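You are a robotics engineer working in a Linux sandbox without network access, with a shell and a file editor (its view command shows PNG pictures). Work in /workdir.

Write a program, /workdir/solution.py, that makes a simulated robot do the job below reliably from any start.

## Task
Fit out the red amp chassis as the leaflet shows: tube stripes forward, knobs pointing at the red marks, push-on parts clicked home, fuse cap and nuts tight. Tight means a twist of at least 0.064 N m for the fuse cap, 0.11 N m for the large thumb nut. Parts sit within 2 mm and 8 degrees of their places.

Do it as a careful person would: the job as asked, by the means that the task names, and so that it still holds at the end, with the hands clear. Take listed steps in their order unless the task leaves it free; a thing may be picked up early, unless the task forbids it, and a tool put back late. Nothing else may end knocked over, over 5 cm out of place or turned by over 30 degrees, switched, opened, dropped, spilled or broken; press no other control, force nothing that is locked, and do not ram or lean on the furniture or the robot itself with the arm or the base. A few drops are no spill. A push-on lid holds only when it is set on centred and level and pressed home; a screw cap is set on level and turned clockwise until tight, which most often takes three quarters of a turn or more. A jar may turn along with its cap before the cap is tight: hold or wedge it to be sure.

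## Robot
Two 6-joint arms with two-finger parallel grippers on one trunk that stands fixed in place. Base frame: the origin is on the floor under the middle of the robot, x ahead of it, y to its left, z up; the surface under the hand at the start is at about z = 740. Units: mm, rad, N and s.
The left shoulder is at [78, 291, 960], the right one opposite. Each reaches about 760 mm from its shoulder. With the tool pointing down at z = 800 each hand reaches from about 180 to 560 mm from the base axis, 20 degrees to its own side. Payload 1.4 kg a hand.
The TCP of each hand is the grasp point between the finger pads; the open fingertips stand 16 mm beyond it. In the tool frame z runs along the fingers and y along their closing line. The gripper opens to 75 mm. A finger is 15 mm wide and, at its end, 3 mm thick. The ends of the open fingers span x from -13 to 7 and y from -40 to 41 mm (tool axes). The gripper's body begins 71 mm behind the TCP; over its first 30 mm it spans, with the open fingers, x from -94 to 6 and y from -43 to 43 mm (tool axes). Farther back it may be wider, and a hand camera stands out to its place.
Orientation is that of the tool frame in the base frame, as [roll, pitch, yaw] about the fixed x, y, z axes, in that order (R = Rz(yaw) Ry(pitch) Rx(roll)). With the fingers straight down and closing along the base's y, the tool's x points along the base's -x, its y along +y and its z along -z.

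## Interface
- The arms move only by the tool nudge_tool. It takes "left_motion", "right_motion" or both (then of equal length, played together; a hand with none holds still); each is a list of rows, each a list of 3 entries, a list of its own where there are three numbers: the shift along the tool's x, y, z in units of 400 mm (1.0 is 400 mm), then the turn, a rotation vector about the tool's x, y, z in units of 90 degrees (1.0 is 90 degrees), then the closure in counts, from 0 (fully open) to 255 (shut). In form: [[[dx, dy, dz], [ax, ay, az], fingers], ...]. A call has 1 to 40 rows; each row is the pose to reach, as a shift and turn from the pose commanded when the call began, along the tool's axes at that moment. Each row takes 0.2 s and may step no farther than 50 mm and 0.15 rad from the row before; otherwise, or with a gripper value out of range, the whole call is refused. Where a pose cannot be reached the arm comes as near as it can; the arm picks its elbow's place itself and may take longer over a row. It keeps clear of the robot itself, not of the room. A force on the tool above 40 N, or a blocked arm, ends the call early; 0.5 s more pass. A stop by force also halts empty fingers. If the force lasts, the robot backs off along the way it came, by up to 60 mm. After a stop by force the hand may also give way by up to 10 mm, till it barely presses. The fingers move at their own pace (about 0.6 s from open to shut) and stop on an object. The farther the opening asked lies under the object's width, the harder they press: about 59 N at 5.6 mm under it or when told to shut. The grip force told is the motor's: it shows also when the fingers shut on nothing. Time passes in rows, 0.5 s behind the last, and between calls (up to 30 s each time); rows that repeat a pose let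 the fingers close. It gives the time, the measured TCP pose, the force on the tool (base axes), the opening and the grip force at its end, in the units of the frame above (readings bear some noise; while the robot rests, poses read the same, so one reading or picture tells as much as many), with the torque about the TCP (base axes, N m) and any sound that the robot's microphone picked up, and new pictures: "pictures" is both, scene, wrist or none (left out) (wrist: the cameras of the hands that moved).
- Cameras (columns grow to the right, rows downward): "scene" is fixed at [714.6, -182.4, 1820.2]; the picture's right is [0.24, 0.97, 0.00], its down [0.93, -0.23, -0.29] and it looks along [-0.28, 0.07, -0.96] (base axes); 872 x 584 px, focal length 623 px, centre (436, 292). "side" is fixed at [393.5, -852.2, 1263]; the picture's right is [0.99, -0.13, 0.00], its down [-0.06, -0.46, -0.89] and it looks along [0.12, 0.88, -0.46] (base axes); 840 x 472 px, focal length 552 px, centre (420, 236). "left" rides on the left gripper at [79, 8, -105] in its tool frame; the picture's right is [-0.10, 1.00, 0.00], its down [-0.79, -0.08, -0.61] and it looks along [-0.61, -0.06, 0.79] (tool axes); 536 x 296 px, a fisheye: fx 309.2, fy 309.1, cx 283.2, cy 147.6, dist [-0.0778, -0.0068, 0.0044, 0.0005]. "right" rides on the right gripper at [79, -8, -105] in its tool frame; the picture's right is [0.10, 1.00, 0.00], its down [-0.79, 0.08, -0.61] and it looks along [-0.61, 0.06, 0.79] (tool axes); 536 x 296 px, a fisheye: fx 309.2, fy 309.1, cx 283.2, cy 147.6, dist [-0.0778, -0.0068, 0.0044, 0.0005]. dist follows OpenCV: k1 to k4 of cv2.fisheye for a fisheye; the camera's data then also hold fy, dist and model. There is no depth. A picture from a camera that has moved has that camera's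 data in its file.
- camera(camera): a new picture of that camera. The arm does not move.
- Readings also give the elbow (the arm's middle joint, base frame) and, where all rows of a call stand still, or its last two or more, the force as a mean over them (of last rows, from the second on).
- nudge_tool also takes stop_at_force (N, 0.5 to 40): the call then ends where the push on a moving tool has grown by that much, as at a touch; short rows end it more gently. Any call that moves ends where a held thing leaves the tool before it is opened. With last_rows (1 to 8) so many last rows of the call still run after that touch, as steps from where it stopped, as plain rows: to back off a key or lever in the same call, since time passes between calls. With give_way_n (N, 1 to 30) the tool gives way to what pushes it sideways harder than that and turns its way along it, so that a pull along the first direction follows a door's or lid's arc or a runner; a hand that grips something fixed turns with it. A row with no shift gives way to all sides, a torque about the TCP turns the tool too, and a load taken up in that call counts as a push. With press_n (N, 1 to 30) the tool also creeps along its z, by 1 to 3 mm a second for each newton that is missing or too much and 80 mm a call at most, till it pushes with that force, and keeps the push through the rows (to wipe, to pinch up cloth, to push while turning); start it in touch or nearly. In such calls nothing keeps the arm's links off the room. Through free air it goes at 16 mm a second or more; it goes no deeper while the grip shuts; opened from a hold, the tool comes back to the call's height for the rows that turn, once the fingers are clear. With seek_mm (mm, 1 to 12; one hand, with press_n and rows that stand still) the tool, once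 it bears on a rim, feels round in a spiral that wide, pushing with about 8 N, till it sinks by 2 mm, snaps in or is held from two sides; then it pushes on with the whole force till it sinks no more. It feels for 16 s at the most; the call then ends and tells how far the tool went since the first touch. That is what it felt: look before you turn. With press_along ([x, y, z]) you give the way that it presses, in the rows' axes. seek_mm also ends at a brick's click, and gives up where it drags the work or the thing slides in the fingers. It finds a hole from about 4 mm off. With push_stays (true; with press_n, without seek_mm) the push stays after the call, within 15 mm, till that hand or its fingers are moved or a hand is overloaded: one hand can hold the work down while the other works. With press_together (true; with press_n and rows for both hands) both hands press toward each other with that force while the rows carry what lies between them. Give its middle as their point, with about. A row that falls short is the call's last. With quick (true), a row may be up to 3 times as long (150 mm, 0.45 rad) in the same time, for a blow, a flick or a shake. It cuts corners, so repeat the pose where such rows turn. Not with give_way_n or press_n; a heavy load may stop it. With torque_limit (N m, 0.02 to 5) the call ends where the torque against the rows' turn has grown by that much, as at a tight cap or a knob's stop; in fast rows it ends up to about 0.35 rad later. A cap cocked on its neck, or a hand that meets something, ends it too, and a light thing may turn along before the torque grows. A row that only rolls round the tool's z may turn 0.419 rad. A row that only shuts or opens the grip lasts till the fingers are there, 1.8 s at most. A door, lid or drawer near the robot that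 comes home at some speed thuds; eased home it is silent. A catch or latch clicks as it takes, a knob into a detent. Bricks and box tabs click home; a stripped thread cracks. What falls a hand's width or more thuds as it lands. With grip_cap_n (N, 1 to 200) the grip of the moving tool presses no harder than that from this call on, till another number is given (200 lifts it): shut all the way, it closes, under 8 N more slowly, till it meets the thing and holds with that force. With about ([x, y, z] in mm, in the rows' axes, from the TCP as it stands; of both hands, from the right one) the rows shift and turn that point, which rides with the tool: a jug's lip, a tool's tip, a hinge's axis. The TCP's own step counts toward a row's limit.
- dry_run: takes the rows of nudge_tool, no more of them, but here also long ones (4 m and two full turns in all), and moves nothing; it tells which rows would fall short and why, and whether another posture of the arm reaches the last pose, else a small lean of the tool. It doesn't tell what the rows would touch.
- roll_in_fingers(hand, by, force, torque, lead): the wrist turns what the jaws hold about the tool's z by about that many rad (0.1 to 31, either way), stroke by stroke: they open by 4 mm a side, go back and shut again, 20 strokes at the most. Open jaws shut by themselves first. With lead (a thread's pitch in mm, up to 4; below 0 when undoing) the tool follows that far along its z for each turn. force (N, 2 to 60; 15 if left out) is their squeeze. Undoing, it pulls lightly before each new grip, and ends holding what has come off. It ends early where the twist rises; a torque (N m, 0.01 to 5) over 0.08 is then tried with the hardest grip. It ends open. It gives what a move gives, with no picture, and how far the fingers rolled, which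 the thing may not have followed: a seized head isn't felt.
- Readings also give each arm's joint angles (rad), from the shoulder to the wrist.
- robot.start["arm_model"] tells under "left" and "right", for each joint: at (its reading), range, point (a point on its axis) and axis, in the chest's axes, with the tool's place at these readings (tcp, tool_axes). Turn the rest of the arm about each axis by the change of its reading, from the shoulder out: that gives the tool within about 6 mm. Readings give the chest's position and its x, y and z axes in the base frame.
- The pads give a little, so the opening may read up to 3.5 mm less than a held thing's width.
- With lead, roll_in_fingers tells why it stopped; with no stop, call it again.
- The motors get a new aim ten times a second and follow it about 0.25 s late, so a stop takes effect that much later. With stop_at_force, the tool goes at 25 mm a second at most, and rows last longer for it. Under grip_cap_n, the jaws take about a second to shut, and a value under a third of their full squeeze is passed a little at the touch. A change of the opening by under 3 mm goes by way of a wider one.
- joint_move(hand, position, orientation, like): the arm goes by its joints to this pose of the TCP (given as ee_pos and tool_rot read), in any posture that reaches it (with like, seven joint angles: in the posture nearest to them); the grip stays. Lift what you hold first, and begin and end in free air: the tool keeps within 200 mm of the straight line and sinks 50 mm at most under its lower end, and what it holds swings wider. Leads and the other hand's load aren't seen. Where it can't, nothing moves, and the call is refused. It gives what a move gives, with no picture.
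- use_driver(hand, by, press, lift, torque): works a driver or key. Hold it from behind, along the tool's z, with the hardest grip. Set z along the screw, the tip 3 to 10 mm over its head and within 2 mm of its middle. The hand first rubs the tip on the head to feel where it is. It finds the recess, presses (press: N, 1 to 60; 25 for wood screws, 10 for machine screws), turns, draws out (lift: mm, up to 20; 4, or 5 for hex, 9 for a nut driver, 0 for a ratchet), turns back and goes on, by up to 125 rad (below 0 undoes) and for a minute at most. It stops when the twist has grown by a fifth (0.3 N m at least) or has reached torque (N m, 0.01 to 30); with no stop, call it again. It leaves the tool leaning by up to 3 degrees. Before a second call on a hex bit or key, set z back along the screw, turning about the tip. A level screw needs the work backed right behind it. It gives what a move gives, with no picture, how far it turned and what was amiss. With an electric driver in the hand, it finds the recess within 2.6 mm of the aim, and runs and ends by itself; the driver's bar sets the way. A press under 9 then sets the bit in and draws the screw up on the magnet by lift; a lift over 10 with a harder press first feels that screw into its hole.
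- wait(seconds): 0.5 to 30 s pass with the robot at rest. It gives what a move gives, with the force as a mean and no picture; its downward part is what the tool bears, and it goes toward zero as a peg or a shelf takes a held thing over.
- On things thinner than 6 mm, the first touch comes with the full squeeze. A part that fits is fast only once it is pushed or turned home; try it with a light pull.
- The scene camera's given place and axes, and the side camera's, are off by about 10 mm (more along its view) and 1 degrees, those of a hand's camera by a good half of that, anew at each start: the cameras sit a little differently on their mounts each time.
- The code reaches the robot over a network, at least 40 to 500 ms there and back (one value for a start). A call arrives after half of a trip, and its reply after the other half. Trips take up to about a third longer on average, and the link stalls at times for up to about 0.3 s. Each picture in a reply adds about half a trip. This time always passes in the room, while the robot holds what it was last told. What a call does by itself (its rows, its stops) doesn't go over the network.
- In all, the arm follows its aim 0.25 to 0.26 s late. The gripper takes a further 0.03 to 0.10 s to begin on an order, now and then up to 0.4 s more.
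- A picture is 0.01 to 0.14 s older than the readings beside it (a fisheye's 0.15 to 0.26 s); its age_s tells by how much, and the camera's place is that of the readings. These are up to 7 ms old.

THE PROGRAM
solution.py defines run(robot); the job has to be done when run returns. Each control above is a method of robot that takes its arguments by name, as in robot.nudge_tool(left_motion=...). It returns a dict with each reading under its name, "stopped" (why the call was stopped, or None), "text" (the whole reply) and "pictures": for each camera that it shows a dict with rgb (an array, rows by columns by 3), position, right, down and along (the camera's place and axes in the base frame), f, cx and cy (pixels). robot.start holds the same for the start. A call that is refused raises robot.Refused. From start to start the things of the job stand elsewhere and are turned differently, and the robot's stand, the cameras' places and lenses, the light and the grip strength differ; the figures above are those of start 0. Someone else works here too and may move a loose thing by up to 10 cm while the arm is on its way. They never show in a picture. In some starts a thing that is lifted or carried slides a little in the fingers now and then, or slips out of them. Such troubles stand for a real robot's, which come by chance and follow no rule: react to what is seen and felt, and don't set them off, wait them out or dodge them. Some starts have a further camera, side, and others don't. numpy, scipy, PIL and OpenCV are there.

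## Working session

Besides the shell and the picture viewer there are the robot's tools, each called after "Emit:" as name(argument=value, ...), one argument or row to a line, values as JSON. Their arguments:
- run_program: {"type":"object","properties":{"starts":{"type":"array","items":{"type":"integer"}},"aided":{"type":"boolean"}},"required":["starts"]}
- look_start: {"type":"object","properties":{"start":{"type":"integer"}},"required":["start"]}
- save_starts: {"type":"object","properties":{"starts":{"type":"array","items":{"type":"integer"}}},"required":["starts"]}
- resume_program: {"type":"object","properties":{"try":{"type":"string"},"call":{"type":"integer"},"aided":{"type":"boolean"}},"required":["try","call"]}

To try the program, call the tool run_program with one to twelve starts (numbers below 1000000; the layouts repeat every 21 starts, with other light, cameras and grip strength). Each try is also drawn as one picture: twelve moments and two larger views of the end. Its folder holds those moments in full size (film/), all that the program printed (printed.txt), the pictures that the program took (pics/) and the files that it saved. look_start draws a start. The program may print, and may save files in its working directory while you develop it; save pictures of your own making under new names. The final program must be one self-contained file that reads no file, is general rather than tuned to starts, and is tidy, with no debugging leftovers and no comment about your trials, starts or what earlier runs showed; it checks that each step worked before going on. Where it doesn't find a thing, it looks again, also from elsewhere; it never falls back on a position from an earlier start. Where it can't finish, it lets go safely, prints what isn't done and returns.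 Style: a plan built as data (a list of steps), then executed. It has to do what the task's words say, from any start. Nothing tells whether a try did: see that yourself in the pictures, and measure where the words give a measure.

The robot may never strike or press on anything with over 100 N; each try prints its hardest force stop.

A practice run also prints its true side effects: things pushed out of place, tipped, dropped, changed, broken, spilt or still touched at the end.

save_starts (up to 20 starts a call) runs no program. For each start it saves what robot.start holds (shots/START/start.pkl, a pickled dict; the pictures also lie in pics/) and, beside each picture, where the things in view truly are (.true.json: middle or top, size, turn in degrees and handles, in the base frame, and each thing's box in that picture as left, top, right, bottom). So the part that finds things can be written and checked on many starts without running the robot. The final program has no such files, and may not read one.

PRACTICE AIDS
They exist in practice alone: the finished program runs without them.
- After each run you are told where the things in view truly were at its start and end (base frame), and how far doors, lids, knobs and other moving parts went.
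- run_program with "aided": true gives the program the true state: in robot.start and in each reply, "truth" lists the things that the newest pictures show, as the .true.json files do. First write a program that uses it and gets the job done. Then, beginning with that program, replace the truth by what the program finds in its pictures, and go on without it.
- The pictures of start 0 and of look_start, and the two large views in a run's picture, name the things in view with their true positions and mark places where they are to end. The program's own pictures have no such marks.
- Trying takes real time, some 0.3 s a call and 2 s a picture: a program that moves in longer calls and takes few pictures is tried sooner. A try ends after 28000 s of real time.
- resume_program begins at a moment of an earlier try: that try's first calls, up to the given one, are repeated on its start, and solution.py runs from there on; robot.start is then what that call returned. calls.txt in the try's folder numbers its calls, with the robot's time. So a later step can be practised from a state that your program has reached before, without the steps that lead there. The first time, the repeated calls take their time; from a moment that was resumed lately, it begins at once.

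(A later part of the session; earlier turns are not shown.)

View /workdir/v/t.png

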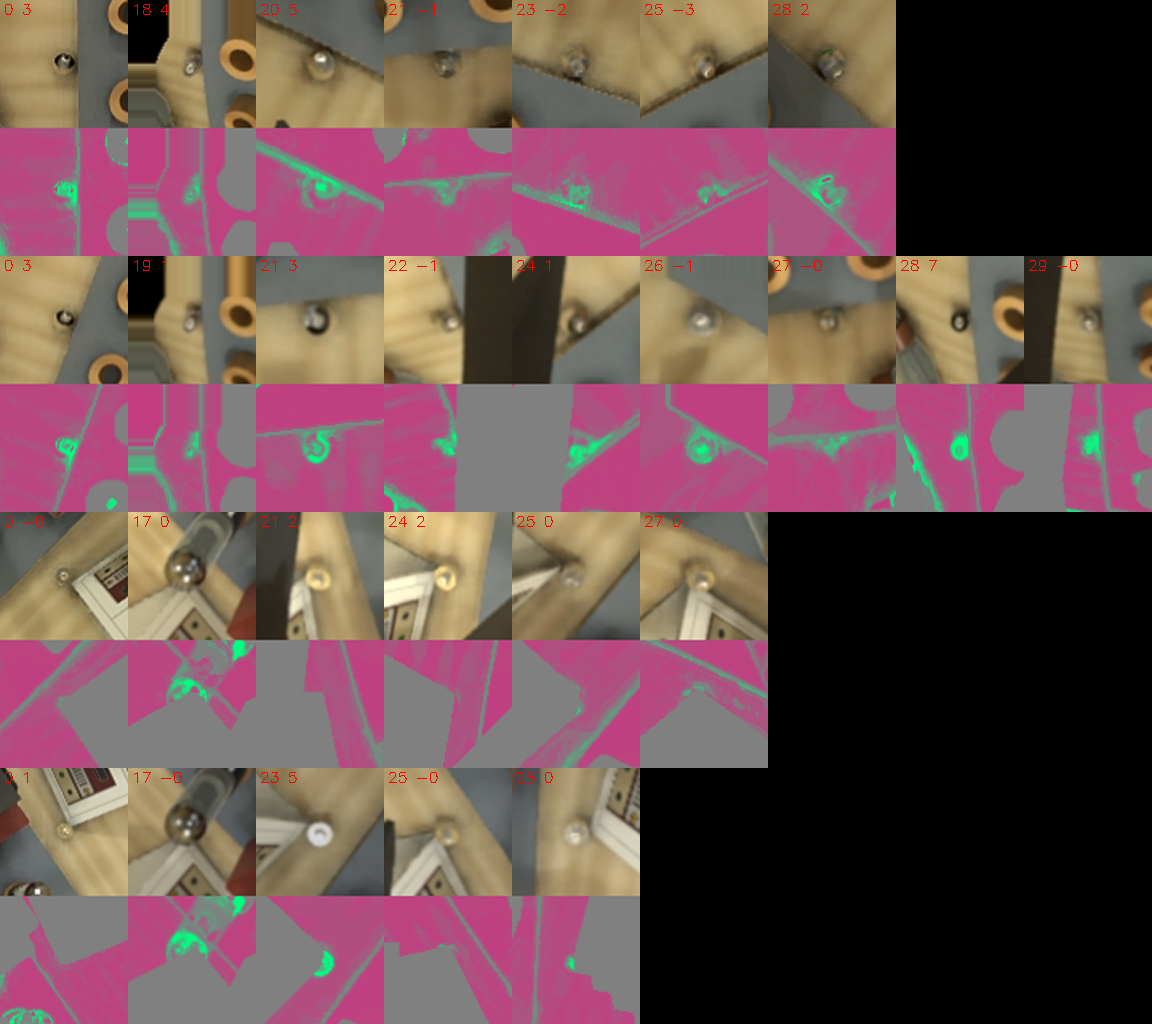

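```bash
cd /workdir && ls && wc -l src/*
```

```text
dev
pics
runs
shots
solution.py
src
start0
tools
v
   198 src/p1_geometry.py
   233 src/p2_pictures.py
   288 src/p3_shapes.py
   214 src/p4_world.py
   259 src/p5_arm.py
   308 src/p6_planning.py
   334 src/p7_finding.py
   306 src/p8_looking.py
   392 src/p9_fitting.py
  2532 total
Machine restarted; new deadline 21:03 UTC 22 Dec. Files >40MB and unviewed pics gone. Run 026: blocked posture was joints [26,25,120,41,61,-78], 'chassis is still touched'
```

```bash
cd /workdir && cat src/p9*
```

```text
# ---------------------------------------------------------------- handling and fitting

PATIENCE = 1500          # seconds for one step
GENTLE_SQUEEZE, STROKE_SQUEEZE = 15, 33
TIGHT = .18              # N m: well over what the cap and the nuts need
RING_RIMS = [(14.5, 7)]
PROBES = 1.05 * np.sqrt(np.arange(26))[:, None] * turn(Z, np.arange(26) * 137.5 * DEG)[:, :2, X]


class Fitter(Lookout):
    """Takes the parts and fits them."""

    def __init__(self, robot, plan):
        super().__init__(robot, [step.kind for step in plan])
        self.plan, self.step = plan, None

    def undone(self):
        return [step for step in self.plan if all(part.fitted is not step for part in self.world.parts)]

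    def behind(self):
        """Whether the part of an earlier step has come loose."""
        return any(step in self.undone() for step in self.plan[:self.plan.index(self.step)])

    def seat(self, step):
        return self.world.chassis.pose @ shift(*step.place)

    def goal(self, step, part):
        """The part's seat or, while its marks are unknown, a stand on which they should face the robot."""
        if part.known:
            return Goal(self.seat(step), step.hover, bool(step.turns))
        arm = min(self.arms, key=lambda arm: length(arm.root()[:3, 3] - part.middle))
        spot = put_down(part.shape, self.planner.stand([arm], part))
        return Goal(spot @ turn(Z, np.arctan2(*(spot - arm.root())[1::-1, 3])))

    def fit(self, step):
        """Do one step of the plan, through as many grips and tries as it takes, unless an earlier one comes undone."""
        part = next((part for part in self.world.parts if part.shape is step.kind and self.over_seat(step, part.pose)), None)
        pictures, holder, tries, troubled, begun, self.step = [], None, 0, False, self.clock, step
        for _ in range(25):
            if self.clock > begun + PATIENCE:
                break
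            try:
                if troubled:
                    holder, troubled = self.recover(holder, step), False
                if not holder:
                    if self.behind():
                        return
                    if not (part in self.world.parts and self.over_seat(step, part.pose)):
                        part = self.find(step.kind, part, pictures)
                    pictures, move = [], self.planner.plan_pick(part, self.goal(step, part))
                    holder, tries = move.arm, 2 * (move.target is None)
                    self.pick(part, move, step)
                move = self.planner.plan_carry(holder, self.goal(step, part), tries < 2 and not self.behind())
                if move.final and part.known:
                    tries += 1
                    self.hover(holder, move.target, step.hover)
                    target = self.insert(holder, move.target, step.rims)
                    part.fitted = step
                    step.fasten(self, holder, step, target)
                    return self.check(holder, step, part)
                self.hover(holder, move.target, 25)
                pictures, holder = [self.set_down(holder, move.target)], None
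            except Trouble as trouble:
                print(f"{step.name}: {trouble}")
                troubled = True
                if part:
                    part.fitted = None
        raise Lost(f"the {step.name} does not go on")

    @property
    def clock(self):
        return max(arm.reading["time_s"] for arm in self.arms)

    def over_seat(self, step, pose):
        """Whether a part at this pose would rest on its seat."""
        off = (pose - self.seat(step))[:3, 3]
        return length(off[:2]) < 6 and -8 < off[Z] < step.rims[0][0] + 2

    def recover(self, arm, step):
        """Get clear after some trouble. Gives the arm if it still holds its part."""
        if not (arm and arm.part):
            return None
        part, pose = arm.part, arm.pose() @ arm.held
        if self.holds(arm):
            height = (pose - self.seat(step))[Z, 3]
            if self.lifts(arm, step.hover - height if height > -15 else 20):
                return arm
        part.pose, arm.part = pose, None
        if not self.over_seat(step, pose):
            self.world.parts.remove(part)
        self.let_go(arm, part)
        return None

    # -- taking and putting down

    @staticmethod
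    def holds(arm):
        return arm.opening > min(.55 * arm.width, arm.width - 4.5)

    def lifts(self, arm, height):
        """Take the held part up. Gives whether it came along."""
        self.rise(arm, height)
        if (arm.pose_at(arm.aim) - arm.pose())[Z, 3] < 12:
            return True
        arm.relax()
        return False

    def pick(self, part, move, step):
        arm, kind, seated = move.arm, part.shape, self.over_seat(step, part.pose)
        part.missed = [*part.missed, part.pose @ move.grasp]
        self.go(arm, self.planner.standoff(arm, part.pose @ move.grasp, move.width + move.room), move.width + move.room + 1)
        arm.settle(tolerance=3)
        picture, others = self.look(arm), [other for other in self.world.parts if other is not part]
        cov = resting_spread(part, 1.5, 1.2, .7)
        pose, score = best_near([Scan(picture, self.world, others, part.middle)], kind, part.pose, cov)
        if score < .15 * kind.least and len(part.missed) == 1:
            raise Trouble("it is no longer where it was")
        part.pose = pose
        refine(part, [picture], self.world, cov)
        hand, arm.width = part.pose @ move.grasp, move.width
        arm.slide(hand)
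        arm.settle(hand)
        arm.shut(kind.squeeze if upright(part.pose) or kind.extent > 35 else GENTLE_SQUEEZE)
        if self.holds(arm) and arm.opening < move.width + 3:
            arm.part, arm.held, arm.taken = part, squared(kind, inverse(arm.pose()) @ part.pose), part.pose
            arm.width = min(move.width, arm.opening + 2)
            part.doubt(2 if upright(part.pose) else 6)
            part.latched = seated
            lifted, part.latched = self.lifts(arm, step.hover if seated else 30), False
            if lifted:
                part.missed.pop()
                return
            arm.part = None
        self.let_go(arm, part)
        raise Trouble("it did not come up in the fingers")

    def hover(self, arm, target, height):
        """Bring the held part over a target, and look where the hand has got to."""
        self.go(arm, shift(z=height) @ target @ inverse(arm.held))
        if not self.holds(arm):
            raise Trouble("it has slipped out of the fingers")
        arm.settle(tolerance=3)
        self.look(arm)

    def set_down(self, arm, target):
        """Stand or lay the held part on the bench or in a ring. Gives a picture of it there."""
        part, grasp = arm.part, inverse(arm.held)
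        if part.shape in (POWER, RECTIFIER) and in_holder(part.shape, target):
            rings = self.planner.rings
            self.planner.rings = [ring for ring in rings if length(target[:2, 3] - ring) > 10]
            target = self.insert(arm, target, RING_RIMS)
            self.planner.rings = rings
        else:
            arm.slide(shift(z=7) @ target @ grasp)
            arm.settle(shift(z=6) @ target @ grasp, 1)
        arm.slide(shift(z=-4) @ target @ grasp, speed=3)
        self.release(arm)
        part.pose, part.missed = put_down(part.shape, shift(*(part.pose - target)[:2, 3]) @ target), []
        part.doubt(2 if upright(target) else 10)
        return self.look(arm)

    def release(self, arm):
        arm.relax()
        part, arm.part.pose, arm.part = arm.part, arm.pose() @ arm.held, None
        self.let_go(arm, part)

    def let_go(self, arm, part):
        opening = self.planner.widest(arm, part, max(arm.width, arm.opening))
        arm.open_to(opening)
        arm.slide(self.planner.standoff(arm, arm.pose(), opening))

    # -- fitting

    @staticmethod
    def height(arm, target):
        """How far the held part's underside still is over its target."""
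        hull = arm.part.shape.hull
        return carry(arm.pose() @ arm.held, hull[hull[:, Z] == 0])[:, Z].max() - target[Z, 3]

    def insert(self, arm, target, rims):
        """Lower the held part into its place, finding the way in at each rim. Gives the target as it was felt."""
        above, arm.clicked = shift(z=rims[0][0] + 4) @ target @ inverse(arm.held), False
        if not upright(arm.taken):
            arm.shut(arm.part.shape.squeeze)
        arm.slide(above)
        for _ in range(2):
            arm.settle(above)
            self.look(arm)
            if length((arm.pose() @ arm.held - target)[:2, 3]) < .8:
                break
        for rim, sunk in rims:
            target = self.probe(arm, target, rim, sunk)
        return target

    def probe(self, arm, target, rim, sunk):
        """Dip the held part at places ever farther from its target, till it sinks past a rim."""
        kind, grasp, rests, undone = arm.part.shape, inverse(arm.held), [], self.undone()

        def dip(before, place):
            level = np.median(rests) if rests else rim
            bottom = min(level - 7, sunk - 3)
            stops = [(before, level + 3)] * 2 + [(place, height) for height in (level + 3, level + 3, level + .5, level - 3, bottom, bottom)]
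            arm.send(arm.solve(np.array([shift(*xy, height) @ target @ grasp for xy, height in stops])))
            if self.undone() != undone:
                raise Trouble("a part that was fitted has come loose")
            return self.height(arm, target)

        arm.slide(shift(z=rim + 4) @ target @ grasp, speed=6)
        for before, place in zip(np.vstack([PROBES[:1], PROBES]), PROBES):
            rests.append(dip(before, place))
            if arm.clicked or rests[-1] < sunk:
                return shift(*place) @ target
            if len(rests) >= 7 and np.ptp(rests) > (rim - sunk) / 2:
                deepest = PROBES[:len(rests)][np.array(rests) < min(rests) + np.ptp(rests) / 4].mean(0)
                dip(place, deepest)
                return shift(*deepest) @ target
        if kind.hole and rim > kind.middle[Z]:
            arm.part.odds = arm.part.odds - (3, 0)
        raise Trouble("it does not find its way in")

    def push_home(self, arm, step, target, forces=(4, 8, 14, 20, 25)):
        """Press ever harder till something clicks."""
        for force in forces:
            if not (arm.clicked or self.behind()):
                arm.press([arm.aim] * 2, target[:3, 3], force)
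        arm.send(arm.aim)
        return arm.clicked and not self.behind()

    def click(self, arm, step, target):
        arm.slide(shift(z=-2) @ target @ inverse(arm.held), speed=3)
        if not self.push_home(arm, step, target):
            arm.part.doubt(25)
            raise Trouble("it does not click home")
        self.release(arm)

    def click_from_above(self, arm, step, target):
        """For a part that the fingers may not take all the way: if need be, let go and press on its top."""
        part = arm.part
        self.push_home(arm, step, target, (4, 8))
        self.release(arm)
        tips = hand_balls(0, 0)[:, :3]
        hand = framed(arm.pose()[:3, :3], (0, 0, 0))
        lowest = carry(hand, tips[tips[:, Z] > 15])
        tip = np.average(lowest, 0, np.exp(-lowest[:, Z]))
        hand = shift(*target[:3, 3] - tip + (0, 0, step.kind.height)) @ hand
        if not arm.clicked:
            arm.shut(20)
            arm.slide(shift(z=20) @ hand, shift(z=8) @ hand)
            arm.settle(shift(z=7) @ hand)
            arm.slide(shift(z=-3) @ hand, speed=2)
            part.latched = self.push_home(arm, step, target)
            arm.slide(shift(z=30) @ hand)
        if not arm.clicked:
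            raise Trouble("it does not click home")

    def leave(self, arm, step, target):
        """For a part that only rests in its place."""
        arm.slide(shift(z=max(step.rims[0][0] - 15, -3)) @ target @ inverse(arm.held), speed=3)
        if self.height(arm, target) > step.rims[0][1]:
            raise Trouble("it does not go down into its place")
        self.release(arm)

    def screw(self, arm, step, target):
        """Start the part on its thread and turn it clockwise, stroke by stroke, till it stands up to the twist."""
        part, grasp, height = arm.part, inverse(arm.held), self.height(arm, target)
        first, last = self.planner.stroke(arm, target)

        def angle():
            middle = (first + last) / 2
            return middle + heading(turn(Z, -middle) @ inverse(target) @ arm.pose_at(arm.aim) @ inverse(grasp))

        def sweep(end, up=0):
            angles = np.linspace(angle(), end, int(abs(end - angle()) / .125) + 2)
            return arm.solve(shift(z=height + up) @ target @ turn(Z, angles) @ grasp)

        for aside in np.diff(PROBES[::3], axis=0):
            arm.press(sweep(last), target[:3, 3], 3)
            arm.send(sweep(last))
            height = self.height(arm, target)
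            arm.slide(shift(z=10) @ arm.pose_at(arm.aim), speed=3)
            if height < step.rims[0][1] - 4.5:
                raise Trouble("it slides past its thread")
            if self.height(arm, target) < height + 4:
                break
            target = shift(*aside) @ target
            arm.send(sweep(first, 10))
            arm.slide(shift(z=-12) @ arm.pose_at(arm.aim), speed=3)
        else:
            raise Trouble("the thread does not take")
        arm.send(sweep(last))
        arm.part, part.pose, stops, turns = None, shift(z=height) @ target, 0, 0
        for _ in range(int(2 * step.turns * 2 * np.pi / (first - last)) + 4):
            try:
                arm.open_to(arm.width + 9)
                arm.send(sweep(first))
                arm.shut(STROKE_SQUEEZE)
                arm.send(sweep(last), torque_limit=TIGHT * (1 + stops / 3 * (turns < .6 * step.turns)))
                stops = 0
            except Tight:
                stops += 1
            except Trouble as trouble:
                print(f"{step.name}: {trouble}")
            stroke = (first - angle()) / (2 * np.pi)
            turns, height = turns + stroke, max(height - .65 * stroke, 0)
            tight = stops >= (2 if turns > .6 * step.turns else 4)
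            if tight:
                break
        arm.relax()
        self.let_go(arm, part)
        if not tight:
            raise Trouble("it does not get tight")

    def check(self, arm, step, part):
        """Look whether the part sits in its place and faces the right way."""
        kind, seat, world = step.kind, self.seat(step), self.world
        if kind.keyed:
            part.pose, part.odds, pictures = seat, np.zeros(len(part.odds)), [self.look(arm)]
            part.odds[np.r_[-4:5] % len(part.odds)] = 1.5
            cov = recast(spread((.4, .2, .4), (1, 1, 2.5)) + spread((2.5, 0, 0) if kind is GUARD else (0, 0, 8 * (kind is KNOB)), 0),
                         shift(*kind.middle))
            for count in (2, 3, 4):
                pictures.append(self.look_closely(arm, part, pictures))
                others = [other for other in world.parts if other is not part]
                scans = [Scan(picture, world, others, part.middle) for picture in pictures]
                part.pose, score = best_near(scans, kind, part.pose, cov)
                refine(part, pictures[-1 - (count == 2):], world, cov)
                off = inverse(seat) @ part.pose
                turned = abs(wrapped(heading(off) * 2) / 2 if kind is GUARD else heading(off))
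                seated = carry(off, kind.hull[kind.hull[:, Z] == 0])[:, Z].max() < 4.5
                if part.within(5) > .8 and turned < 4 * DEG and seated:
                    break
            if not (part.known and turned < 5.5 * DEG and seated):
                raise Trouble("it does not sit as the leaflet shows")
        part.pose = seat

    def finish(self):
        """Put down whatever is held and take the hands away."""
        for arm in self.arms:
            if arm.part and self.holds(arm):
                target = self.planner.plan_carry(arm, Goal(self.planner.free_spot([arm], arm.part)), False).target
                self.go(arm, shift(z=20) @ target @ inverse(arm.held))
                self.set_down(arm, target)
        self.park()


# ---------------------------------------------------------------- the plan

@dataclass(eq=False)
class Step:
    name: str
    kind: Kind
    place: tuple          # of the part's origin on the chassis
    hover: float          # from how far over that place it is lowered
    rims: list            # the heights at which it has to find its way in, each with the one under which it is in
    fasten: object
    turns: float = 0      # that its thread takes


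PLAN = [
    Step("first preamp tube", PREAMP, (TUBE_ROW, NOVALS[1], 810.3), 23, [(9, 3.8)], Fitter.click),
    Step("second preamp tube", PREAMP, (TUBE_ROW, NOVALS[0], 810.3), 23, [(9, 3.8)], Fitter.click),
    Step("first shield", SHIELD, (TUBE_ROW, NOVALS[1], DECK), 74, [(55, 47), (11.7, 4)], Fitter.click),
    Step("second shield", SHIELD, (TUBE_ROW, NOVALS[0], DECK), 74, [(55, 47), (11.7, 4)], Fitter.click),
    Step("rectifier", RECTIFIER, (TUBE_ROW, OCTALS[2], 806.5), 29, [(15.5, 8.4)], Fitter.click),
    Step("first power tube", POWER, (TUBE_ROW, OCTALS[0], 806.5), 29, [(15.5, 8.4)], Fitter.click),
    Step("second power tube", POWER, (TUBE_ROW, OCTALS[1], 806.5), 29, [(15.5, 8.4)], Fitter.click),
    Step("first knob", KNOB, (PANEL_ROW, SHAFTS[2], 807), 26, [(13, 5.5)], Fitter.click),
    Step("second knob", KNOB, (PANEL_ROW, SHAFTS[1], 807), 26, [(13, 5.5)], Fitter.click),
    Step("third knob", KNOB, (PANEL_ROW, SHAFTS[0], 807), 26, [(13, 5.5)], Fitter.click),
    Step("fuse", FUSE, (PANEL_ROW, FUSE_HOLDER, 805), 32, [(19, 14)], Fitter.leave),
    Step("pilot jewel", JEWEL, (PANEL_ROW, LAMP, 807.5), 20, [(7, 3)], Fitter.click_from_above),
    Step("fuse cap", CAP, (PANEL_ROW, FUSE_HOLDER, 818), 31, [(6, 4)], Fitter.screw, 3),
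    Step("guard", GUARD, (TUBE_ROW, np.mean(POSTS), 914.5), 25, [(9.5, 5)], Fitter.leave),
    Step("first thumb nut", NUT, (TUBE_ROW, POSTS[0], 925.5), 21, [(7.5, 6)], Fitter.screw, 6.2),
    Step("second thumb nut", NUT, (TUBE_ROW, POSTS[1], 925.5), 21, [(7.5, 6)], Fitter.screw, 6.2),
]


def run(robot):
    fitter = Fitter(robot, PLAN)
    try:
        fitter.begin()
        for _ in range(2 * len(PLAN)):
            for step in fitter.undone()[:1]:
                fitter.fit(step)
    except (Lost, Trouble, robot.Refused) as reason:
        print(f"Stopped: {reason}.")
    try:
        fitter.finish()
    except (Trouble, robot.Refused) as reason:
        print(f"Could not clear the hands: {reason}.")
    print("Not done:", ", ".join(step.name for step in fitter.undone()) or "nothing")
```

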